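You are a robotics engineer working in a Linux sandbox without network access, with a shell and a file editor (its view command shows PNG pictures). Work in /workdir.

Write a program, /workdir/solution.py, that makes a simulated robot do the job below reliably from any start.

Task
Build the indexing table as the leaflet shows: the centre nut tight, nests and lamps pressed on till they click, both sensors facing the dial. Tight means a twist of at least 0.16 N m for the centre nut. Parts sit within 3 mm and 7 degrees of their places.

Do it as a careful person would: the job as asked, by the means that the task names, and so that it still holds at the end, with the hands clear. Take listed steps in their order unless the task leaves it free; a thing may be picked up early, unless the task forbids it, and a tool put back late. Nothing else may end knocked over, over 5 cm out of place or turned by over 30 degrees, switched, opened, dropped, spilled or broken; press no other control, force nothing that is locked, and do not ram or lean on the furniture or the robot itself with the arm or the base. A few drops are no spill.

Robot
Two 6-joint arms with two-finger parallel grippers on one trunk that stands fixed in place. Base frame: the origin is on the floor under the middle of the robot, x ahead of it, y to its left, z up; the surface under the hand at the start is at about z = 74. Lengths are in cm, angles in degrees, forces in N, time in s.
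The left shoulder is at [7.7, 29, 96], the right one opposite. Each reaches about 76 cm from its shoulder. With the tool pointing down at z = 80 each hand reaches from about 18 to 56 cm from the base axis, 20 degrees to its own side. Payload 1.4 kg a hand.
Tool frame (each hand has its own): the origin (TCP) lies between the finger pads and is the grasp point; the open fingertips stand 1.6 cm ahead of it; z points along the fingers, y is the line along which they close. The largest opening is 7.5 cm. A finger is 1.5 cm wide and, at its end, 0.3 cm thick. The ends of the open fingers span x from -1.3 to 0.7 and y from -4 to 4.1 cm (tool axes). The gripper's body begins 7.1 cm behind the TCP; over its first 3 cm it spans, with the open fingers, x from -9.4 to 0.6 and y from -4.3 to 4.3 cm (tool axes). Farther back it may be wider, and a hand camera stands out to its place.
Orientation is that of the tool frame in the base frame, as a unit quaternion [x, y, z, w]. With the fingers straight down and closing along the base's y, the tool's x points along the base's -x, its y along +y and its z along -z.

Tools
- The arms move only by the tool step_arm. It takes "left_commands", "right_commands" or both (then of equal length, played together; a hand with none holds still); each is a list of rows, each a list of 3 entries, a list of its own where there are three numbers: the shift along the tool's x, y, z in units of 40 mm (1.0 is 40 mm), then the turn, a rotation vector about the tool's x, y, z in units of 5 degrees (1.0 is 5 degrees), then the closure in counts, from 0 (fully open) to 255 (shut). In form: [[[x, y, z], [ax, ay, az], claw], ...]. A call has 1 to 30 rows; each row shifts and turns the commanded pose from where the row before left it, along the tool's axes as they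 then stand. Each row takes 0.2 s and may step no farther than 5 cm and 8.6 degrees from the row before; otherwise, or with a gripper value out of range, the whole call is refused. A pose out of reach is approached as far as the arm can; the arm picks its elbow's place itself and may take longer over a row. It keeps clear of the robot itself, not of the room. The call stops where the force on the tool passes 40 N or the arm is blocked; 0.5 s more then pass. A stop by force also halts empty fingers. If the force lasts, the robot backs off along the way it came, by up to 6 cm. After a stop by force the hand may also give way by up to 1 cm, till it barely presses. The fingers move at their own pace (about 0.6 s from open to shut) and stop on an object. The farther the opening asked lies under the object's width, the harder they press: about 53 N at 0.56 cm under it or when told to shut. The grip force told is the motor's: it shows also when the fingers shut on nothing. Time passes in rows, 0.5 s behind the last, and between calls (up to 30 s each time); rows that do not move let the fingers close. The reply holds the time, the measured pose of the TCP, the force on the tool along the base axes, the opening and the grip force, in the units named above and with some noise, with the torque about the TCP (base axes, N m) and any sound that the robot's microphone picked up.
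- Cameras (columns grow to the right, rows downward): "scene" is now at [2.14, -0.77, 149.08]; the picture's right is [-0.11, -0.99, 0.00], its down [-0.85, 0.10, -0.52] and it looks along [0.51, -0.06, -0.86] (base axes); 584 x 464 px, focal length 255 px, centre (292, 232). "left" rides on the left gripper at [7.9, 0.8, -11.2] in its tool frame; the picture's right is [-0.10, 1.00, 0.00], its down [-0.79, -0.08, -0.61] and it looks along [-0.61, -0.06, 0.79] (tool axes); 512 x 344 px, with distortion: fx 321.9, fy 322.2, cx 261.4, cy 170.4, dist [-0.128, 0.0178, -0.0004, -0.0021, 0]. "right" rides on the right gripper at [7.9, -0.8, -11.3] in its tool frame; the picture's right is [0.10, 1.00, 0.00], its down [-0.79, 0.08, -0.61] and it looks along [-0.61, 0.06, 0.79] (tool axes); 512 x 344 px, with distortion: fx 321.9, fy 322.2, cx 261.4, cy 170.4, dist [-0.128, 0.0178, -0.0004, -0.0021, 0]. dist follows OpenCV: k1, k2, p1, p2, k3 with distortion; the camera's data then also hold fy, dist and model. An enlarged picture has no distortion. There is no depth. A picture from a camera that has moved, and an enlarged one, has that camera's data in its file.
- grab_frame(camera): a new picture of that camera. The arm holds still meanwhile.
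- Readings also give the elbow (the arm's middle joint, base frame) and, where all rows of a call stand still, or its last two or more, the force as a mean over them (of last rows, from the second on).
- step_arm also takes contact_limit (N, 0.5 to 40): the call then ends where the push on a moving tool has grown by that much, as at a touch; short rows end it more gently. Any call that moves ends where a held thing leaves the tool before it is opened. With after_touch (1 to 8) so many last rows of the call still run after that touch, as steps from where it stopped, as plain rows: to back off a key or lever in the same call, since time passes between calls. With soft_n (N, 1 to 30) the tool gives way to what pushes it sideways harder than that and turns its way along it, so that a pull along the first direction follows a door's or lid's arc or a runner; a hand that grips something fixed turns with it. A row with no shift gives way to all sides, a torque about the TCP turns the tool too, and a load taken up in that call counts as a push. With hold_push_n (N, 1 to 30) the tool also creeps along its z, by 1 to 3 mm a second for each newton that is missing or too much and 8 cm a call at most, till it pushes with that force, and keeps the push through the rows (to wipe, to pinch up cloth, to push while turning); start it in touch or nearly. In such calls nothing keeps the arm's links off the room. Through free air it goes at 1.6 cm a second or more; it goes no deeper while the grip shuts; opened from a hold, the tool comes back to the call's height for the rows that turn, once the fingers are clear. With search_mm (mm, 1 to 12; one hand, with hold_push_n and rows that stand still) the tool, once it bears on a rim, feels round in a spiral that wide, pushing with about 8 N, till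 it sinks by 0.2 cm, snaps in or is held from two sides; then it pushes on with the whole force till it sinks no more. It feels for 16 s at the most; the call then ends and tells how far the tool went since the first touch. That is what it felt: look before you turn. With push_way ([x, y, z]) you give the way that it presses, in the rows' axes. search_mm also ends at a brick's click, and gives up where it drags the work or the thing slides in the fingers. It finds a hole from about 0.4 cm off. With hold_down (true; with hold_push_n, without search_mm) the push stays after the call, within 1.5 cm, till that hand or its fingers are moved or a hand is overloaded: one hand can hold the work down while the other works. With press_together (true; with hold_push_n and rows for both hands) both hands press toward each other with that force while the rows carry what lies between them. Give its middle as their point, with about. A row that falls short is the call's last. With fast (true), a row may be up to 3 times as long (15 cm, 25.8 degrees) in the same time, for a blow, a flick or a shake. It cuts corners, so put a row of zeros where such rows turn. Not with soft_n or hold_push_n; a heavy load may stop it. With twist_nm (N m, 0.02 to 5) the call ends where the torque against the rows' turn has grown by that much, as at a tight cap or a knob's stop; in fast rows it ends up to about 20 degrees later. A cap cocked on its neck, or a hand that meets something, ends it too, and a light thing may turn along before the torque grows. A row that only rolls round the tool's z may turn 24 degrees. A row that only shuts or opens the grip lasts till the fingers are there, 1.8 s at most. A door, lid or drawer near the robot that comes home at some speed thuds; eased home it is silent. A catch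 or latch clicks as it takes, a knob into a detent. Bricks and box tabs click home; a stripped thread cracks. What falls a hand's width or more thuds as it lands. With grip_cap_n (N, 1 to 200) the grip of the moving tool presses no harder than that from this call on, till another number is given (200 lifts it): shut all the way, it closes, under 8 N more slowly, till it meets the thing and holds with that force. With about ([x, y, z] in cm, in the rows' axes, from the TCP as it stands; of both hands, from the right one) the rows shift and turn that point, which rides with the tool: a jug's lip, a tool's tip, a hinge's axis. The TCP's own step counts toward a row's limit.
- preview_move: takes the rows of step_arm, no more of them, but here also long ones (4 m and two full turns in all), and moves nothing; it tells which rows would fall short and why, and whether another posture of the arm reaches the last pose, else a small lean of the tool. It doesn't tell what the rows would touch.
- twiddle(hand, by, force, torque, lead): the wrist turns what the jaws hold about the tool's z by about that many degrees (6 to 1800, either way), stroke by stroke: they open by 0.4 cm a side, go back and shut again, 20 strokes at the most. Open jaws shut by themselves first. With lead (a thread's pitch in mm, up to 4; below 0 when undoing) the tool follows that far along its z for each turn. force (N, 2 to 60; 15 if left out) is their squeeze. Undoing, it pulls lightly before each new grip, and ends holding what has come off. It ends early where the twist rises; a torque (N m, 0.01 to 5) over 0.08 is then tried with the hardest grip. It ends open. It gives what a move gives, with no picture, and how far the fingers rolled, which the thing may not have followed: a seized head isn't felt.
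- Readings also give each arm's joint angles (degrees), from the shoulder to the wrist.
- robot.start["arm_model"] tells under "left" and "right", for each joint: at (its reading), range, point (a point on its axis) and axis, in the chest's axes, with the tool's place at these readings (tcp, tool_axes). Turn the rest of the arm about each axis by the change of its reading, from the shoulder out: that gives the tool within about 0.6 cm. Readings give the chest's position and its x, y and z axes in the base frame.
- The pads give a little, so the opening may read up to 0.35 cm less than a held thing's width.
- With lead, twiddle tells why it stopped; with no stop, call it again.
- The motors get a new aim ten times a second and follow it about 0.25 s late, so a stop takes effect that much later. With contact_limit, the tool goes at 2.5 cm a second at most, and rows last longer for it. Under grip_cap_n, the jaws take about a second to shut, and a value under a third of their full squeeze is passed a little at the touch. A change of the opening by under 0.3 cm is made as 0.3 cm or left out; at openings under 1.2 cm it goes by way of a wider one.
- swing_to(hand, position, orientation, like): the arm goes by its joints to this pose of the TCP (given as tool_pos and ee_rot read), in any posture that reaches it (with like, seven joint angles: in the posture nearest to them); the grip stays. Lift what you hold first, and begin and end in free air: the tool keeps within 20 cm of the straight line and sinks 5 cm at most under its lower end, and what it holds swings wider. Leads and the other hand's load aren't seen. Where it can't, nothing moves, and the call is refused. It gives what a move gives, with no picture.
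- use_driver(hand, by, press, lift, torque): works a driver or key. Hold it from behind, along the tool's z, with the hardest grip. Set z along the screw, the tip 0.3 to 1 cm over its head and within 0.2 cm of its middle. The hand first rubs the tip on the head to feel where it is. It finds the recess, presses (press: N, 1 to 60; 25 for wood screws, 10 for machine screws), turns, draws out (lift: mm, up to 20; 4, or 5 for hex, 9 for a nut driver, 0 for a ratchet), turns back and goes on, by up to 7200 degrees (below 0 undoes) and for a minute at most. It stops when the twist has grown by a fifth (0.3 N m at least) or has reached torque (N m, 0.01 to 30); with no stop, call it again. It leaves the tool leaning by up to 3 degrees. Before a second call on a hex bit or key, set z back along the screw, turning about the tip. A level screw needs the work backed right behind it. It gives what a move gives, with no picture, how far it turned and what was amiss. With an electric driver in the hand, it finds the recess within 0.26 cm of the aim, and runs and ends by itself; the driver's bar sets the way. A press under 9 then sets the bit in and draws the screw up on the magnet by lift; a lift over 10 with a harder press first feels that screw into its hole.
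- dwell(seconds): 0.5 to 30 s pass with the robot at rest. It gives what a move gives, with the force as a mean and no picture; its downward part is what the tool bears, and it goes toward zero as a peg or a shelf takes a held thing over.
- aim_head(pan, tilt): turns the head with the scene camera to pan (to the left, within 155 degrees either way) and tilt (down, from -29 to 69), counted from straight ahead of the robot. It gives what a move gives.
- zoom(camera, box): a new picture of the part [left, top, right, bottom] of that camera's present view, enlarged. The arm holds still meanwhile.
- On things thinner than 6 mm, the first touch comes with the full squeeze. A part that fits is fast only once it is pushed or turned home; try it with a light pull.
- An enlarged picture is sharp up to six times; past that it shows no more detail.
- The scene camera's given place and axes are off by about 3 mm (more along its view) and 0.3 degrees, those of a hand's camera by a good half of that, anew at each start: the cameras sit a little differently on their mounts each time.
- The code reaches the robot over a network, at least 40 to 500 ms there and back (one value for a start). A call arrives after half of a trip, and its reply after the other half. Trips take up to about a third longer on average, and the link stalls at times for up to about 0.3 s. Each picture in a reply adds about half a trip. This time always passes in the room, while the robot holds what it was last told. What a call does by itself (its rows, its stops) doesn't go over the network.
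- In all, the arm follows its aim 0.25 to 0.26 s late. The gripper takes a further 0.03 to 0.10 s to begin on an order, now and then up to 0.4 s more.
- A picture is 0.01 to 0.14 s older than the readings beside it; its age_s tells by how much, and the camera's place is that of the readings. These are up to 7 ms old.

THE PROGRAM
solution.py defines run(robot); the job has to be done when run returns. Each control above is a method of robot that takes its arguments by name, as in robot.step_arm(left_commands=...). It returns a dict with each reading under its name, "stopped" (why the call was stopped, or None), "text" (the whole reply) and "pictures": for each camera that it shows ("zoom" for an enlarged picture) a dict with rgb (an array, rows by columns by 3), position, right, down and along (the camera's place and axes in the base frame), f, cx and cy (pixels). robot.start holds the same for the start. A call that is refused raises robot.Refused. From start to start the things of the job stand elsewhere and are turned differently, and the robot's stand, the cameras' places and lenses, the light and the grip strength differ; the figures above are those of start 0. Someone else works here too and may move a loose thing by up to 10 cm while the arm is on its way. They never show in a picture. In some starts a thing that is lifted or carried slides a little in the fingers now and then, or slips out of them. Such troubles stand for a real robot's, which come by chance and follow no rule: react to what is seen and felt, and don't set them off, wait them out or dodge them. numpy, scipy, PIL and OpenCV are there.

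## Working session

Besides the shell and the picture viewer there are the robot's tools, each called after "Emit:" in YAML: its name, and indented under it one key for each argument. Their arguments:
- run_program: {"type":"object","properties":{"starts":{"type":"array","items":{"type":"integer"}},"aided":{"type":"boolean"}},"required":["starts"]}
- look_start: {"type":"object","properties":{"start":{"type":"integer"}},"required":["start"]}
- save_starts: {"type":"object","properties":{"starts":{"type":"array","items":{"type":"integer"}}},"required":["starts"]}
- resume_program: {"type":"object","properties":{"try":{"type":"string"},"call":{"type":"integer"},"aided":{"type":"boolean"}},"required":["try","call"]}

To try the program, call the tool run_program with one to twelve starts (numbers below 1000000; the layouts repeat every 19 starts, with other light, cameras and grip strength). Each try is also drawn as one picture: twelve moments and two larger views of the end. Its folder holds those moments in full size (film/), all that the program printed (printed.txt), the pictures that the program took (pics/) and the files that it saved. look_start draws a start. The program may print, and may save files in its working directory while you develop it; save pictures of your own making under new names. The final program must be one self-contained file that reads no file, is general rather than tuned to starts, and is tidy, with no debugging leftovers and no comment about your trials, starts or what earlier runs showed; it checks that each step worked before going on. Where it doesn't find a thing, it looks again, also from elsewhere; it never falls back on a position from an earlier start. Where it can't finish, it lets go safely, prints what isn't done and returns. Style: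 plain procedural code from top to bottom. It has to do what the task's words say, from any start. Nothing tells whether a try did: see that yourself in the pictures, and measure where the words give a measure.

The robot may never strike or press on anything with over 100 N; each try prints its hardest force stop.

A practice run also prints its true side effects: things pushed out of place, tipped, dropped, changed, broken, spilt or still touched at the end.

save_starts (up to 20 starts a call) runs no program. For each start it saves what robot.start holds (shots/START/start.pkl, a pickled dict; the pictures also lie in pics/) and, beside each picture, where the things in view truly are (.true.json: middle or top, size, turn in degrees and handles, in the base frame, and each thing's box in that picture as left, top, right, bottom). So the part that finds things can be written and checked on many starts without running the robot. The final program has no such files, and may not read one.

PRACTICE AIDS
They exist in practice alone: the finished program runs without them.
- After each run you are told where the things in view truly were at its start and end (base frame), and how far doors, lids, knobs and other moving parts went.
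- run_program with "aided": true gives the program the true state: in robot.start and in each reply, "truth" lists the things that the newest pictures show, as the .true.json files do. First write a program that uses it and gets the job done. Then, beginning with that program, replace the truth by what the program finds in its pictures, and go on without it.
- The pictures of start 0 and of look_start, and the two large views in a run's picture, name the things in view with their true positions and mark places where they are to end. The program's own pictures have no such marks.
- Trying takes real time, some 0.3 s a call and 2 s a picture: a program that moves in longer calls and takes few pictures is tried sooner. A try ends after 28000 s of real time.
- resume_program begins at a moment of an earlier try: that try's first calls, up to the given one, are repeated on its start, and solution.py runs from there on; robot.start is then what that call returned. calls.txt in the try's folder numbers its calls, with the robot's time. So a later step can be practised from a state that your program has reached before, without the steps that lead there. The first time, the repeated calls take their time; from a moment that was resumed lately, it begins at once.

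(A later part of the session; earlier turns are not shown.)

View /workdir/v/a.png

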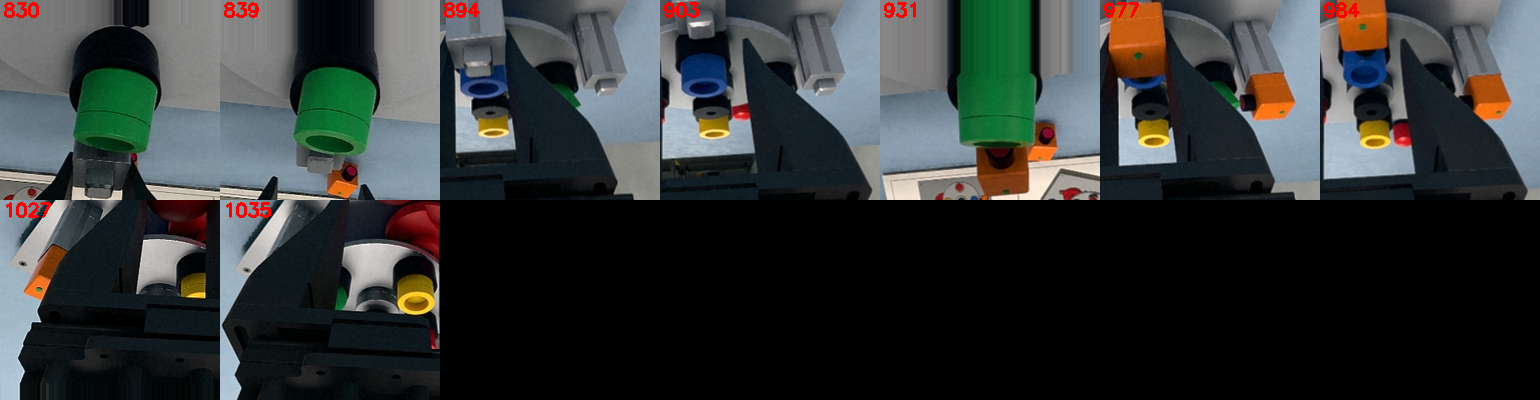

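```bash
cd /workdir && wc -l src/* && cat src/1_geometry.py src/2_shapes.py
```

```text
   90 src/1_geometry.py
  156 src/2_shapes.py
  274 src/3_vision.py
  187 src/4_survey.py
  326 src/5_arms.py
  224 src/6_plan.py
   60 src/7_steps.py
  445 src/8_moves.py
  119 src/9_job.py
 1881 total
"""Builds the indexing table of the leaflet with two arms and three cameras.

The head camera finds the base plate and the loose parts. Each arm is calibrated against the
base plate with its own camera. Every part is then measured on the bench, in the fingers and on
its seat by fitting a model of its edges to the hand camera's pictures.

Lengths are in cm and angles in degrees. A pose is a 4 x 4 matrix in the base frame.
"""
from collections import Counter
from contextlib import suppress
from types import SimpleNamespace

import cv2
import numpy as np
from scipy.ndimage import maximum_filter1d
from scipy.optimize import least_squares
from scipy.spatial import ConvexHull
from scipy.spatial.transform import Rotation

cv2.setNumThreads(1)


def require(condition, trouble):
    """Breaks off what is being done, so that the robot can look round and begin it again."""
    if not condition:
        raise RuntimeError(trouble)


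# ---------------------------------------------------------------- geometry

def rot(axis, degrees):
    """Rotation about x, y or z; a list of angles gives a stack of matrices."""
    angle = np.radians(np.asarray(degrees, float))
    i, j = {"x": (1, 2), "y": (2, 0), "z": (0, 1)}[axis]
    R = np.tile(np.eye(3), angle.shape + (1, 1))
    R[..., i, i] = R[..., j, j] = np.cos(angle)
    R[..., j, i] = np.sin(angle)
    R[..., i, j] = -np.sin(angle)
    return R


def frame(place=(0, 0, 0), R=np.eye(3)):
    T = np.tile(np.eye(4), np.broadcast_shapes(np.shape(place)[:-1], R.shape[:-2]) + (1, 1))
    T[..., :3, :3] = R
    T[..., :3, 3] = place
    return T


def flat(x=0, y=0, z=0, yaw=0):
    return frame((x, y, z), rot("z", yaw))


def raised(T, height):
    return flat(z=height) @ T


def apply(T, points):
    return np.asarray(points, float) @ T[:3, :3].T + T[:3, 3]


def inv(T):
    return np.linalg.inv(T)


def nudged(T, step):
    """The pose after a shift and a rotation vector along its own axes."""
    return T @ frame(step[:3], Rotation.from_rotvec(np.radians(step[3:])).as_matrix())


def step_to(A, B):
    """The shift and rotation vector along the axes of A that lead to B."""
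    E = inv(A) @ B
    return np.r_[E[:3, 3], np.degrees(Rotation.from_matrix(E[:3, :3]).as_rotvec())]


def yaw_of(T):
    return np.degrees(np.arctan2(T[1, 0], T[0, 0]))


def lean_of(T):
    return np.degrees(np.arccos(np.clip(T[2, 2], -1, 1)))


def wrapped(angle, period=360):
    return (angle + period / 2) % period - period / 2


def norm(vector):
    return np.linalg.norm(vector, axis=-1)


# ---------------------------------------------------------------- shapes of the things

BENCH_Z = 74.0
PLATE_HEIGHT = 2.6
PLATE_Z = BENCH_Z + PLATE_HEIGHT


def arc(centre, radius, start, end, count):
    angle = np.radians(np.linspace(start, end, count))
    return np.add(centre, radius * np.c_[np.cos(angle), np.sin(angle)])


def rectangle(width, depth):
    return np.array([[1, -1], [1, 1], [-1, 1], [-1, -1]]) * [width / 2, depth / 2]


def prism(outline, z0, z1, colour, pose=np.eye(4), lines="tfs", bevels=(0, 0), slop=0, convex=True):
    """A prism with bevels at its foot and top, whose edges are sharp to within slop.

    lines tells which edges show: those of its top (T: only in outline), foot, sides and dome.
    """
    side = np.roll(outline, -1, 0) - outline
    normal = side[:, ::-1] * [1, -1] / norm(side)[:, None]
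    counts = np.clip(np.round(norm(side) / 0.23), 1, 30).astype(int)
    owner = np.repeat(np.arange(len(outline)), counts)
    share = np.concatenate([(np.arange(n) + 0.5) / n for n in counts])
    planes = np.r_[np.c_[normal, np.zeros(len(normal)), -(normal * outline).sum(1)],
                   [[0, 0, 1, -z1], [0, 0, -1, z0]]]
    corners = np.array([np.c_[outline, np.full(len(outline), z)] for z in (z0, z1)])
    return dict(outline=outline, normal=normal, corners=corners, z=(z0, z1), colour=colour, pose=pose,
                points=outline[owner] + side[owner] * share[:, None], outward=normal[owner], lines=lines,
                bevels=bevels, slop=slop, planes=planes if convex and z1 > z0 else None)


def cylinder(diameter, z0, z1, colour, pose=np.eye(4), lines="tfs", bevels=(0, 0), slop=0):
    sides = int(np.clip(12 * diameter + 6.5, 16, 72))
    outline = arc((0, 0), diameter / 2 / np.cos(np.pi / sides), 0, 360, sides + 1)[:-1]
    return dict(prism(outline, z0, z1, colour, pose, lines, bevels, slop), radius=diameter / 2)


def block(width, z0, z1, colour, pose=np.eye(4), lines="tfs", bevels=(0, 0), corner=0):
    outline = rectangle(width, width)
    if corner:
        cut = [outline + (np.roll(outline, way, 0) - outline) * corner / width for way in (1, -1)]
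        outline = np.stack(cut, 1).reshape(-1, 2)
    return prism(outline, z0, z1, colour, pose, lines, bevels)


def hole(diameter, z, pose=np.eye(4), slop=0):
    return cylinder(diameter, z, z, None, pose, "t", slop=slop)


def placed(model, T):
    return [dict(solid, pose=T @ solid["pose"]) for solid in model]


def cut_angle(radius, other, apart=7.0):
    """Half the angle of the arc that another circle cuts from a circle."""
    return np.degrees(np.arccos((apart ** 2 + radius ** 2 - other ** 2) / (2 * apart * radius)))


def base_model():
    middle, lamp = flat(1.5, -2), flat(8.5, -12.5)
    model = [prism(rectangle(21.4, 28.4), -0.6, 0, "grey", middle, "t", (0, 0.03)),
             prism(rectangle(20.8, 27.8), -PLATE_HEIGHT, -0.6, None, middle, "")]
    model += [hole(0.9, 0, middle @ flat(x, y), 0.03) for x, y in rectangle(19, 26)]
    model += [cylinder(1.2, 0, 6.5, None, bevels=(0, 0.12)), cylinder(0.75, 6.5, 7.7, None, lines="ts", slop=0.04),
              cylinder(1.2, 0, 1.2, None, flat(0, -7)), block(0.85, 1.2, 3.3, None, flat(0, -7), "ts", (0, 0.1)),
              block(1.4, 0, 1.5, None, flat(9.6, 0), bevels=(0, 0.15)),
              block(1.4, 0, 1.5, None, flat(0, 9.6), bevels=(0, 0.15)),
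              cylinder(3.4, 0, 1.4, "black", lamp, "Tfs"), cylinder(1.75, 1.4, 2.1, "black", lamp, "Ts", (0, 0.12))]
    return model


def crank_model():
    bite, rim = cut_angle(5.07, 3.78), cut_angle(3.78, 5.07)
    disc = np.r_[arc((0, 0), 3.78, rim, 360 - rim, 48)[:-1], arc((7, 0), 5.07, 180 + bite, 180 - bite, 14)[:-1]]
    return [cylinder(7.56, 0, 0.6, "red", lines="f"), cylinder(1.58, 0, 0.6, "red", flat(4.95, 0)),
            prism(rectangle(2, 1.58), 0, 0.6, "red", flat(3.95, 0), ""),
            prism(disc, 0.6, 1.38, "red", lines="t", convex=False), cylinder(0.72, 0.6, 1.42, None, flat(4.95, 0)),
            cylinder(2.56, 1.38, 2.8, "red"), block(0.88, 2.8, 2.8, None, lines="t")]


def star_model():
    bite = cut_angle(3.87, 4.95)
    slot = np.array([[4.93, -0.43], [1.72, -0.43], [1.72, 0.43], [4.93, 0.43]]) @ rot("z", 45)[:2, :2].T
    quarter = np.r_[arc((7, 0), 3.87, 180 + bite, 180 - bite, 14), slot]
    outline = np.vstack([quarter @ rot("z", turn)[:2, :2].T for turn in (0, 90, 180, 270)])
    return [prism(outline, 0, 0.8, "blue", lines="t", convex=False), cylinder(3.18, 0.8, 2.6, "blue"),
            block(2.18, 2.6, 3.3, "blue"), cylinder(1.8, 3.3, 3.6, "blue", lines="ts"), hole(1.24, 3.6, slop=0.03)]


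def dial_model():
    pegs = [cylinder(1.34, 0.6, 1.2, "grey", flat(yaw=turn) @ flat(5.35), bevels=(0, 0.05)) for turn in range(0, 360, 90)]
    return [cylinder(14.8, 0, 0.6, "grey"), *pegs, cylinder(4.16, 0.6, 2.2, "grey"), hole(1.22, 2.2)]


def nut_model():
    return [cylinder(1.75, 0, 0.47, "black", lines="fs"), cylinder(2.965, 0.47, 1.6, "black", slop=0.04),
            hole(0.88, 1.6, slop=0.05)]


def post_model():
    """Its faces are mirrors, which look grey only where they face up."""
    faces = [(2.8, flat(z=6.2))] + [(6.2, flat(yaw=turn) @ frame((1.4, 0, 3.1), rot("y", 90))) for turn in range(0, 360, 90)]
    mirrors = [dict(prism(rectangle(length, 2.8), 0, 0, "grey", pose, ""), mirror=True) for length, pose in faces]
    return [block(2.79, 0, 6.2, None, corner=0.1), block(1.38, 6.2, 7.2, None, bevels=(0, 0.17)), *mirrors]


def sensor_model():
    lens = frame((0, 0, 1.8), rot("y", 90))
    return [block(2.6, 0, 2.7, "orange", bevels=(0.03, 0.03), corner=0.11), cylinder(1.38, 1.3, 2.2, "black", lens)]


def lamp_model(colour):
    model = [cylinder(3.39, 0, 0.98, "black", lines="fs", slop=0.01),
             cylinder(3.4, 0.98, 3.26, colour, lines="f" if colour == "red" else "ft"),
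             cylinder(3.465, 1.3, 3.0, colour, lines="s", slop=0.03)]
    if colour == "red":
        return model + [dict(cylinder(2.6, 3.26, 4.0, colour, lines="d", slop=0.03), span=3.43)]
    return model + [cylinder(1.75, 3.26, 3.98, "black", bevels=(0, 0.03))]


def ring_model(diameter, height, bore, colour, bevels, slop):
    return [cylinder(diameter, 0, height, colour, bevels=bevels), hole(bore, height, slop=slop)]


def kind_of(model, width, tips, weight, turn=0, flats=0):
    """What is known of a kind of part.

    width: across it where it is gripped; tips: the usual and the greatest height of the fingertips
    over its foot; weight: in N; turn: the angle after which it looks the same again (0: it is round);
    flats: the angle between the ways in which the jaws can take it (0: any way).
    """
    corners = np.vstack([apply(solid["pose"], solid["corners"]).reshape(-1, 3) for solid in model])
    return SimpleNamespace(model=model, width=width, tips=tips, weight=weight, turn=turn, flats=flats,
                           corners=corners, height=corners[:, 2].max(), radius=norm(corners[:, :2]).max())


BASE = base_model()
KINDS = {
    "dial": kind_of(dial_model(), 4.16, (1.0, 1.4), 3.0, turn=90),
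    "crank": kind_of(crank_model(), 2.56, (1.7, 2.0), 0.6, turn=360),
    "star wheel": kind_of(star_model(), 3.18, (1.2, 1.8), 0.6, turn=90),
    "post": kind_of(post_model(), 2.8, (4.8, 5.2), 1.0, turn=90, flats=90),
    "sensor": kind_of(sensor_model(), 2.6, (0.9, 1.8), 0.3, turn=360, flats=180),
    "green lamp": kind_of(lamp_model("green"), 3.4, (1.3, 2.5), 0.3),
    "red lamp": kind_of(lamp_model("red"), 3.4, (1.3, 2.6), 0.3),
    "nest": kind_of([cylinder(3.77, 0, 1.92, "black", lines="Tfs", bevels=(0.06, 0.05))], 3.8, (0.65, 1.2), 0.2),
    "nut": kind_of(nut_model(), 3.0, (0.55, 0.95), 0.2),
    **{shade + " workpiece": kind_of(ring_model(3.0, 2.4, 2.0, shade, (0.09, 0.04), 0), 3.0, (1.4, 1.7), 0.2)
       for shade in ("blue", "green", "yellow", "red")},
    "tall bush": kind_of(ring_model(2.8, 1.8, 1.35, "yellow", (0.03, 0.05), 0.06), 2.8, (0.6, 1.1), 0.3),
    "short bush": kind_of(ring_model(2.8, 1.2, 1.3, "white", (0.03, 0.03), 0.06), 2.8, (0.35, 0.6), 0.1),
}
```

```bash
cd /workdir && cat src/3_vision.py
```

```text
# ---------------------------------------------------------------- fitting models to pictures

COLOURS = ("red", "orange", "yellow", "green", "blue", "black", "white", "grey", "bench")
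BENCH_RGB = np.array([124.0, 140.0, 150.0])


def as_view(picture, gain=1.0):
    """A picture with its camera as a pose, its colours scaled by gain."""
    axes = np.array([picture["right"], picture["down"], picture["along"]], float).T
    return dict(rgb=(np.asarray(picture["rgb"]) * gain).astype(np.float32), f=picture["f"],
                centre=np.array([picture["cx"], picture["cy"]]) - 0.5,
                pose=frame(picture["position"], Rotation.from_matrix(axes).as_matrix()))


def project(view, points):
    local = apply(inv(view["pose"]), points)
    return local[..., :2] / np.maximum(local[..., 2:], 0.5) * view["f"] + view["centre"]


def on_plane(view, pixels, z):
    pixels = np.asarray(pixels, float)
    rays = np.concatenate([(pixels - view["centre"]) / view["f"], np.ones(pixels.shape[:-1] + (1,))], -1)
    rays = rays @ view["pose"][:3, :3].T
    return view["pose"][:3, 3] + rays * (z - view["pose"][2, 3]) / np.minimum(rays[..., 2:], -1e-3)


def inside(view, pixels, margin=3):
    size = np.array(view["rgb"].shape[1::-1])
    return ((pixels > margin) & (pixels < size - 1 - margin)).all(-1)


def rim_edges(solid, eye, name):
    """The visible points of a solid's top or foot rim, as rows of place, direction and slop."""
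    top = name != "f"
    up, z, bevel = 2 * top - 1, solid["z"][top], solid["bevels"][top]
    outward = solid["outward"]
    over_side = ((eye[:2] - solid["points"]) * outward).sum(1)
    over_end = up * (eye[2] - z)
    side_shows = (over_side > 0) & (solid["z"][1] > solid["z"][0])
    crease = side_shows & (over_end > 0)
    inward = np.where(crease, 0.5, (over_side + over_end > 0) == side_shows)
    return np.c_[solid["points"] - outward * (bevel * inward)[:, None], z - up * bevel * (1 - inward),
                 outward[:, ::-1] * [-1, 1], np.zeros(len(outward)),
                 solid["slop"] + crease * bevel * 0.6][(side_shows | (over_end > 0)) & ~(crease & (name == "T"))]


def side_edges(solid, eye):
    """The visible points of a solid's upright edges, as rows of place, direction and slop."""
    facing = ((eye[:2] - solid["outline"]) * solid["normal"]).sum(1) > 0
    shows = facing | np.roll(facing, 1)
    corners, slop = solid["outline"][shows], solid["slop"] + 0.03 * (facing & np.roll(facing, 1))[shows]
    if "radius" in solid and len(corners):
        middle = np.degrees(np.arctan2(eye[1], eye[0]))
        half = np.degrees(np.arccos(min(1, solid["radius"] / norm(eye[:2]))))
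        corners, slop = arc((0, 0), solid["radius"], middle - half, middle + half, 2), np.full(2, solid["slop"])
    z0, z1 = solid["z"][0] + solid["bevels"][0], solid["z"][1] - solid["bevels"][1]
    count = int(np.clip((z1 - z0) / 0.19, 2, 16))
    heights = np.tile(z0 + (z1 - z0) * (np.arange(count) + 0.5) / count, len(corners))
    return np.c_[np.repeat(corners, count, 0), heights, np.tile([0, 0, 1], (len(heights), 1)), np.repeat(slop, count)]


def dome_edges(solid, eye):
    """The outline of a dome that spans a solid's foot, as rows of place, direction and slop."""
    radius, (z0, z1), outward = solid["span"] / 2, solid["z"], solid["outward"]
    out, up = outward @ eye[:2], (eye[2] - z0) * radius / (z1 - z0)
    rise = np.arctan2(up, out) - np.arccos(np.minimum(1, radius / np.hypot(out, up)))
    points = np.c_[radius * np.cos(rise)[:, None] * outward, z0 + (z1 - z0) * np.sin(np.maximum(rise, 0))]
    along = np.roll(points, 1, 0) - np.roll(points, -1, 0)
    return np.c_[points, along / norm(along)[:, None], np.full(len(points), solid["slop"])][rise > 0]


def model_edges(model, eye):
    """The edge points that face the eye, as rows of place, direction, slop and the solid's index."""
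    edges = [np.zeros((0, 8))]
    for index, solid in enumerate(model):
        local = apply(inv(solid["pose"]), eye)
        for name in solid["lines"]:
            rows = rim_edges(solid, local, name) if name in "Ttf" else {"s": side_edges, "d": dome_edges}[name](solid, local)
            edges.append(np.c_[apply(solid["pose"], rows[:, :3]), rows[:, 3:6] @ solid["pose"][:3, :3].T,
                               rows[:, 6], np.full(len(rows), index)])
    return np.vstack(edges)


def hidden(points, eye, solids, grow, owners=-1):
    """Which points lie behind one of the convex solids, grown by so much, other than their own."""
    behind = np.zeros(len(points), bool)
    for index, solid in enumerate(solids):
        if solid["planes"] is None:
            continue
        planes = solid["planes"] @ inv(solid["pose"])
        near = points @ planes[:, :3].T + planes[:, 3] - grow
        far = planes[:, :3] @ eye + planes[:, 3] - grow
        some = np.flatnonzero(~((near > 0) & (far > 0)).any(1) & (owners != index))
        near = near[some]
        crossing = near / np.where(np.abs(near - far) < 1e-9, 1e-9, near - far)
        behind[some] |= np.where(near > 0, crossing, 0).max(1) < np.where(far > 0, crossing, 1).min(1)
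    return behind


def visible_edges(view, model, T, blockers):
    """The rows of model_edges that show in a view, their pixels, and their normals in the picture."""
    eye = apply(inv(T), view["pose"][:3, 3])
    edges = model_edges(model, eye)
    edges = edges[inside(view, project(view, apply(T, edges[:, :3])))]
    edges = edges[~hidden(edges[:, :3], eye, model, -0.03, edges[:, 7])]
    edges = edges[~hidden(apply(T, edges[:, :3]), view["pose"][:3, 3], blockers, 0.08)]
    pixels = project(view, apply(T, edges[:, :3]))
    along = project(view, apply(T, edges[:, :3] + 0.01 * edges[:, 3:6])) - pixels
    return edges, pixels, along[:, ::-1] * [1, -1] / (norm(along)[:, None] + 1e-12)


def edge_offsets(view, pixels, normals, reach):
    """How far along each normal the nearest clear edge lies, and how much it counts."""
    if "soft" not in view:
        view["soft"] = cv2.GaussianBlur(view["rgb"], (0, 0), 0.8)
    steps = np.arange(-reach - 2, reach + 3)
    profile = 0
    for aside in (-1.5, 0, 1.5):
        spots = pixels[:, None] + steps[:, None] * normals[:, None] + aside * normals[:, None, ::-1] * [1, -1]
        profile = profile + cv2.remap(view["soft"], spots.astype(np.float32), None, cv2.INTER_LINEAR,
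                                      borderMode=cv2.BORDER_REPLICATE) / 3
    slope = norm(profile[:, 2:] - profile[:, :-2]) / 2
    before, here, after, steps = slope[:, :-2], slope[:, 1:-1], slope[:, 2:], steps[2:-2]
    peaks = (here >= before) & (here > after) & (here > 1.5)
    score = peaks * here / (here + 12) * np.exp(-(steps / reach) ** 2)
    best = np.arange(len(pixels)), score.argmax(1)
    before, here, after, found = before[best], here[best], after[best], peaks[best]
    offsets = steps[best[1]] + found * 0.5 * (before - after) / np.minimum(before - 2 * here + after, -1e-6)
    return offsets, found * here / (here + 6)


def fit(view, model, T, spread, blockers=(), reaches=(6, 4, 3, 2)):
    """Refines a pose that is known to within spread (three shifts, three turns, in its own axes).

    Gives the pose, the share of the model's edges that the picture bears out, and the
    information matrix of the picture.
    """
    prior, firmness = T, np.asarray(spread, float) ** -2
    for reach in reaches:
        edges, pixels, normals = visible_edges(view, model, T, blockers)
        if len(edges) < 10:
            return dict(pose=prior, share=0.0, info=np.zeros((6, 6)), count=0)
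        points = edges[:, :3]
        pixels_per_cm = view["f"] / np.median(norm(apply(T, points) - view["pose"][:3, 3]))
        grain, slop = max(1, pixels_per_cm / 35), edges[:, 6] * pixels_per_cm
        offsets, weights = edge_offsets(view, pixels, normals, int(round(reach * grain)))
        J = np.array([((project(view, apply(nudged(T, 1e-3 * axis), points)) - pixels) * normals).sum(1)
                      for axis in np.eye(6)]).T / 1e-3
        step = np.zeros(6)
        for scale in np.maximum(reach / np.array([1, 2, 4, 5]), 0.7):
            scale = np.hypot(scale * grain, slop)
            trust = weights / (1 + ((offsets - J @ step) / scale) ** 2) ** 2 / (2 * scale) ** 2
            info = J.T @ (trust[:, None] * J)
            step = np.linalg.solve(info + np.diag(firmness), J.T @ (trust * offsets) - firmness * step_to(prior, T))
        T = nudged(T, step)
    share = np.mean((weights > 0) & (np.abs(offsets - J @ step) < 1.2 * grain + slop))
    return dict(pose=T, share=share, info=info, count=len(points))


def fit_about(view, model, T, pivot, spread, blockers=(), reaches=(6, 4, 3, 2)):
    """A fit whose spread is told in the axes of another pose; also gives the step that this made."""
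    found = fit(view, placed(model, inv(pivot) @ T), pivot, spread, blockers, reaches)
    return dict(found, pose=found["pose"] @ inv(pivot) @ T, step=step_to(pivot, found["pose"]))


def colour_classes(rgb):
    """The index in COLOURS of each pixel of a picture that is balanced on the bench."""
    hue, saturation, value = cv2.split(cv2.cvtColor(rgb, cv2.COLOR_RGB2HSV))
    warmth = (rgb[..., 0] + 1) / (rgb[..., 2] + 1)
    vivid = (saturation > 0.5) & (value * saturation > 32)
    tests = [vivid & ((hue < 13) | (hue > 320)), vivid & (hue < 36), vivid & (hue < 80), vivid & (hue < 185),
             vivid, value < 58, (warmth > 0.92) & (value > 188), warmth > 0.91]
    return np.select(tests, range(len(tests)), len(tests)).astype(np.uint8)


def cropped(view, middle, radius, pixels_per_cm):
    """The part of a view round a point, at a given scale, with maps of its edges and colours."""
    scale = pixels_per_cm * norm(middle - view["pose"][:3, 3]) / view["f"]
    half = int(radius * pixels_per_cm * 1.25) + 8
    shift = half - project(view, middle) * scale
    warp = np.c_[scale * np.eye(2), shift]
    size = (2 * half + 1, 2 * half + 1)
    soft = cv2.GaussianBlur(view["rgb"], (0, 0), 0.4 / scale) if scale < 0.5 else view["rgb"]
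    rgb = cv2.warpAffine(soft, warp, size, borderMode=cv2.BORDER_REPLICATE)
    known = cv2.warpAffine(np.ones(view["rgb"].shape[:2], np.uint8), warp, size) > 0
    soft = cv2.GaussianBlur(rgb, (0, 0), 0.7)
    dx, dy = cv2.Sobel(soft, -1, 1, 0) / 8, cv2.Sobel(soft, -1, 0, 1) / 8
    total = np.hypot(norm(dx), norm(dy))
    edges = [(norm(dx * np.cos(a) + dy * np.sin(a)) / (total + 1e-3)) ** 8 * total / (total + 8)
             for a in np.arange(8) * np.pi / 8]
    classes = colour_classes(rgb)
    colours = [(classes == i) for i in range(len(COLOURS))]
    colours[COLOURS.index("grey")] |= colours[COLOURS.index("white")]
    maps = np.array([cv2.GaussianBlur((m * known).astype(np.float32), (0, 0), 0.8) for m in edges + colours])
    return dict(rgb=rgb, maps=maps, known=known, pose=view["pose"], f=view["f"] * scale,
                centre=view["centre"] * scale + shift)


def faces(corners):
    """The foot, the top and the sides of a prism, from its two rings of corners."""
    sides = np.stack([corners[0], np.roll(corners[0], 1, 0), np.roll(corners[1], 1, 0), corners[1]], 1)
    return [corners[0], corners[1], *sides]


def paint(canvas, corners, value, convex):
    corners = np.round(np.clip(corners, -3000, 3000) * 16).astype(np.int32)
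    for polygon in [cv2.convexHull(corners.reshape(-1, 2))] if convex else faces(corners):
        cv2.fillPoly(canvas, [np.ascontiguousarray(polygon)], value, shift=4)


def silhouette(view, model, T):
    """For each pixel 1 + the index of the colour that the model has there; 255 for any, 0 for none."""
    canvas = np.zeros(view["rgb"].shape[:2], np.uint8)
    for solid in placed(model, T):
        value = COLOURS.index(solid["colour"]) + 1 if solid["colour"] else 255
        if "mirror" not in solid or solid["pose"][2, 2] > 0.6:
            paint(canvas, project(view, apply(solid["pose"], solid["corners"])), value, solid["planes"] is not None)
    return canvas


def match(crop, model, T, reach, blockers=()):
    """Slides the model's edges and colours over a crop; gives the best score and the pixel shift."""
    _, pixels, normals = visible_edges(crop, model, T, blockers)
    pixels = np.round(pixels).astype(int)
    keep = crop["known"][pixels[:, 1], pixels[:, 0]]
    if keep.sum() < 10:
        return 0.0, np.zeros(2)
    layers = np.round(np.arctan2(normals[keep, 1], normals[keep, 0]) / np.pi * 8).astype(int) % 8
    groups = [(layers, pixels[keep, 1], pixels[keep, 0], 1.0)]
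    labels = silhouette(crop, model, T)
    free = crop["known"] & (silhouette(crop, blockers, np.eye(4)) == 0)
    rows, columns = np.nonzero((labels > 0) & (labels < 255) & free)
    if len(rows):
        layers = labels[rows, columns].astype(int) + 7
        groups.append((layers, rows, columns, 0.5))
        around = cv2.dilate(labels, np.ones((7, 7), np.uint8)) > 0
        rows, columns = np.nonzero(around & (labels == 0) & free)
        groups.append((np.full(len(rows), np.bincount(layers).argmax()), rows, columns, -0.5))
    padded = np.pad(crop["maps"], ((0, 0), (reach, reach), (reach, reach)))
    windows = np.lib.stride_tricks.sliding_window_view(padded, (2 * reach + 1,) * 2, (1, 2))
    score = 0
    for layers, rows, columns, weight in groups:
        pick = np.linspace(0, len(rows) - 1, min(len(rows), 250)).astype(int)
        score = score + weight * windows[layers[pick], rows[pick], columns[pick]].sum(0) / max(len(pick), 1)
    row, column = np.unravel_index(score.argmax(), score.shape)
    return float(score.max()), np.array([column, row]) - reach


def extent(model):
    """The middle of a model and the radius of a ball round it."""
    corners = np.vstack([apply(solid["pose"], solid["corners"]).reshape(-1, 3) for solid in model])
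    middle = (corners.min(0) + corners.max(0)) / 2
    return middle, norm(corners - middle).max()


def ranked(view, model, guesses, radius, blockers=(), pixels_per_cm=8, level=True):
    """The guessed poses, each slid by up to radius (level or across the view), with their scores; the best first."""
    middle, size = extent(model)
    crop = cropped(view, guesses[0][:3, 3], norm(middle) + size + radius, pixels_per_cm)
    results = []
    for T in guesses:
        score, shift = match(crop, model, T, int(radius * pixels_per_cm), blockers)
        point = apply(T, middle)
        slide = view["pose"][:3, :2] @ shift * apply(inv(view["pose"]), point)[2] / crop["f"]
        if level:
            slide = on_plane(crop, project(crop, point) + shift, point[2]) - point
        results.append((frame(slide) @ T, score))
    return sorted(results, key=lambda result: -result[1])


def search(*arguments, **options):
    return ranked(*arguments, **options)[0]
```

```bash
cd /workdir && cat src/4_survey.py
```

```text
# ---------------------------------------------------------------- surveying the bench

BENCH = [prism(rectangle(65, 130), 0, 0, "bench", lines="t")]
LEAFLET = [prism(rectangle(29.7, 42.0), -0.5, 0, "grey", frame((0, 0, 0.3), rot("y", -59)) @ flat(14.85), "t")]


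def bench_gain(view):
    """Factors that give the bench top its standard colour."""
    x, y = np.meshgrid(np.arange(30, 70.0), np.arange(-55, 55.0))
    pixels = project(view, np.c_[x.ravel(), y.ravel(), np.full(x.size, BENCH_Z)])
    columns, rows = pixels[inside(view, pixels)].astype(int).T
    return BENCH_RGB / np.median(view["rgb"][rows, columns], 0)


def stitched(views):
    """One view from enlarged pieces of the same picture."""
    centre = np.max([view["centre"] for view in views], 0)
    corners = [np.round(centre - view["centre"]).astype(int) for view in views]
    height, width = views[0]["rgb"].shape[:2]
    rgb = np.zeros((*(np.max(corners, 0)[::-1] + (height, width)), 3), np.float32)
    for view, (left, top) in zip(views, corners):
        rgb[top:top + height, left:left + width] = view["rgb"]
    return dict(rgb=rgb, f=views[0]["f"], centre=centre, pose=views[0]["pose"])


def find_base(view):
    guesses = [flat(46, 0, PLATE_Z, yaw) for yaw in range(-20, 21, 4)]
    pose, _ = search(view, BASE, guesses, 24, pixels_per_cm=2.5)
    pose, _ = search(view, BASE, [pose @ flat(yaw=yaw) for yaw in (-2, -1, 0, 1, 2)], 2, pixels_per_cm=5)
    return fit(view, BASE, pose, (2, 2, 1, 0.3, 0.3, 3), reaches=(12, 8, 5, 3, 3))


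def find_leaflet(view, base):
    guesses = [base @ flat(27, 0, -PLATE_HEIGHT, yaw) for yaw in range(-20, 21, 2)]
    pose, _ = search(view, LEAFLET, guesses, 16, placed(BASE, base), pixels_per_cm=2.5)
    return fit(view, LEAFLET, pose, (2, 2, 0.3, 0.3, 2, 3))


def find_bench(view, base):
    return search(view, BENCH, [base @ flat(13.5, -2, -PLATE_HEIGHT)], 15, pixels_per_cm=1.5)[0]


def colour_spots(view, mask):
    """The pixels deepest inside the patches of a mask, a part's width apart."""
    depth = cv2.distanceTransform(cv2.medianBlur(mask.astype(np.uint8), 5), cv2.DIST_L2, 3)
    pixels_per_cm = view["f"] * view["pose"][2, 2] / (BENCH_Z - view["pose"][2, 3])
    spots = []
    while depth.max() > 0.28 * pixels_per_cm and len(spots) < 30:
        row, column = np.unravel_index(depth.argmax(), depth.shape)
        spots.append((column, row))
        cv2.circle(depth, (int(column), int(row)), int(depth.max() * 1.2 + 1.5 * pixels_per_cm), 0, -1)
    return spots


def places_to_try(job, view, kind, blockers, astray):
    """Pixels where a missing part may show: patches of its colour that nothing known accounts for."""
    if "classes" not in view:
        view["classes"] = colour_classes(cv2.GaussianBlur(view["rgb"], (0, 0), 1.0))
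    colours = [solid["colour"] for solid in KINDS[kind].model if solid["colour"] not in (None, "black")] + ["black"]
    shades = np.array([COLOURS.index(shade) for shade in (("grey", "white") if colours[0] == "grey" else colours[:1])])
    known = silhouette(view, blockers, np.eye(4))
    known = np.isin(known, [*shades + 1, 255]) if astray else known > 0
    free = (silhouette(view, BENCH, job.bench) > 0) & (cv2.dilate(known.astype(np.uint8), np.ones((7, 7), np.uint8)) == 0)
    spots = colour_spots(view, free & np.isin(view["classes"], shades))
    if astray and colours[0] == "grey":
        grid = project(view, apply(job.base, [(x, y, 3) for x in range(-8, 13, 5) for y in range(-14, 13, 5)]))
        spots += list(grid[inside(view, grid)])
    return spots


def yaws_of(kind, step=10):
    return np.arange(0, KINDS[kind].turn or step, step)


def ways_to_lie(kind, step):
    """Orientations of a part on its side."""
    bearings = range(0, 360, step) if KINDS[kind].height > 0.8 * KINDS[kind].radius else ()
    return [rot("z", bearing) @ rot("y", 90) @ rot("z", yaw) for bearing in bearings for yaw in yaws_of(kind, 90)]


def ways_to_rest(kind):
    """Orientations in which a part may come to rest after a fall: standing, leaning or on its side."""
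    leans = [(0, 0)] + [(bearing, lean) for lean in (15, 30) for bearing in range(0, 360, 45)]
    ways = [rot("z", bearing) @ rot("y", lean) @ rot("z", yaw - bearing) for bearing, lean in leans for yaw in yaws_of(kind, 15)]
    return np.array(ways + ways_to_lie(kind, 10))


def middle_of(kind, pose):
    """Upright axes at the middle of a part."""
    return frame(apply(pose, extent(KINDS[kind].model)[0]))


def locate(view, kind, guesses, radius, blockers, astray=False):
    """Searches near the guesses for a part that rests there; gives its fit and a score."""
    model = KINDS[kind].model
    pose, _ = search(view, model, guesses, radius, blockers)
    if astray:
        found = fit_about(view, model, pose, middle_of(kind, pose), (0.5, 0.5, 0.2, 5, 5, 8), blockers, (8, 6, 4, 3, 2))
    else:
        found = fit(view, model, pose, (0.5, 0.5, 0.03, 0.1, 0.1, 8 if KINDS[kind].turn else 0.01), blockers)
    shown = found["count"] / len(model_edges(model, apply(inv(found["pose"]), view["pose"][:3, 3])))
    found["score"] = search(view, model, [found["pose"]], 0.15, blockers)[1] + found["share"] - 1 - max(0, 0.6 - shown)
    return found


def locate_standing(view, kind, spot, blockers):
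    """The fit of a part that shows at a pixel and stands on the bench."""
    middle, size = extent(KINDS[kind].model)
    x, y, _ = on_plane(view, spot, BENCH_Z + (5.5 if kind == "post" else middle[2]))
    return locate(view, kind, [flat(x, y, BENCH_Z, yaw) for yaw in yaws_of(kind)], 0.5 * size + 0.5, blockers)


def locate_astray(view, kind, spot, blockers, ground):
    """The fit of a part that shows at a pixel and has come to rest anyhow on the ground."""
    model = KINDS[kind].model
    middle, size = extent(model)
    points = np.vstack([KINDS[kind].corners * [share, share, 1] for share in (1, 0.65, 0.35, 0.1)])
    guesses = frame(on_plane(view, spot, PLATE_Z + 1), ways_to_rest(kind)) @ frame(-middle)
    found = [dict(score=-1.0)]
    for pose, _ in ranked(view, model, guesses, 0.5 * size + 0.7, pixels_per_cm=5)[:8]:
        ray = apply(pose, middle) - view["pose"][:3, 3]
        poses = frame(np.arange(-14, 6, 0.1)[:, None] * ray / -ray[2]) @ pose
        clear = headroom(ground, poses, points) > 0
        found += [locate(view, kind, [rest], 0.5, blockers, True) for rest in poses[:-1][clear[:-1] & ~clear[1:]]]
    return max(found, key=lambda fitted: fitted["score"])


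def missing_parts(job, kind=None):
    return [part for part in job.parts if part.pose is None and kind in (None, part.kind)]


def fixed_solids(job, *without):
    return scenery(job, *without) + placed(LEAFLET, job.leaflet)


def find_parts(job, view, astray, in_front=()):
    """Finds missing parts in a view: those that stand on the bench or, if astray, that rest anywhere."""
    for kind in (kind for kind in KINDS if missing_parts(job, kind)):
        blockers, ground = fixed_solids(job) + list(in_front), cv2.erode(height_map(job, scenery(job)), np.ones((5, 5)))
        found = [locate_astray(view, kind, spot, blockers, ground) if astray else locate_standing(view, kind, spot, blockers)
                 for spot in places_to_try(job, view, kind, blockers, astray)]
        log('  find', kind, astray, [round(float(f['score']), 2) for f in sorted(found, key=lambda f: -f['score'])[:6]]) if astray else None
        for best in sorted((fitted for fitted in found if fitted["score"] > 0.35), key=lambda fitted: -fitted["score"]):
            others = [part.pose[:3, 3] for part in job.parts if part.kind == kind and part.pose is not None]
            for part in missing_parts(job, kind)[:1]:
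                if all(norm(best["pose"][:3, 3] - other) > 2.5 for other in others):
                    part.pose, part.astray = best["pose"], astray


def sighted_at(job, view, part, pose):
    """The fit of a part near a pose, however it is turned there; None where the view hides that place."""
    blockers = fixed_solids(job, part)
    shown, bare = (len(visible_edges(view, KINDS[part.kind].model, pose, solids)[0]) for solids in (blockers, ()))
    if shown <= 0.5 * bare:
        return None
    return locate(view, part.kind, [pose @ flat(yaw=yaw) for yaw in yaws_of(part.kind)], 0.6, blockers, part.astray)


def park(job, arm):
    """Takes a hand out of the head camera's way."""
    side = SIDES[arm.hand]
    pose = frame((14, 58 * side, 101), tool_turn(60 * side, 0))
    if norm(tool_pose(arm)[:3, 3] - pose[:3, 3]) < 3:
        return
    if job.base is None:
        follow(job, arm, forward(arm.hand, np.linspace(arm.motors, inverse(arm.hand, pose)[0], 20)))
    else:
        travel(job, arm, pose)


def bench_pictures(job):
    """The head camera's whole view, and its view of the bench enlarged four times."""
    for arm in job.arms.values():
        park(job, arm)
    picture = job.robot.grab_frame(camera="scene")["pictures"]["scene"]
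    gain = bench_gain(as_view(picture))
    wide = as_view(picture, gain)
    size = np.array(wide["rgb"].shape[1::-1])
    piece = size // 4
    corners = project(wide, [(x, y, z) for x in (20, 86) for y in (-74, 74) for z in (BENCH_Z, BENCH_Z + 7)])
    low, high = np.clip(corners.min(0), 0, size), np.clip(corners.max(0), 0, size)
    starts = [np.linspace(a, b - n, int(np.ceil((b - a) / (n - 2)))).astype(int) for a, b, n in zip(low, high, piece)]
    boxes = [np.r_[left, top, (left, top) + piece].tolist() for left in starts[0] for top in starts[1]]
    close = stitched([as_view(job.robot.zoom(camera="scene", box=box)["pictures"]["zoom"], gain) for box in boxes])
    return wide, close
```

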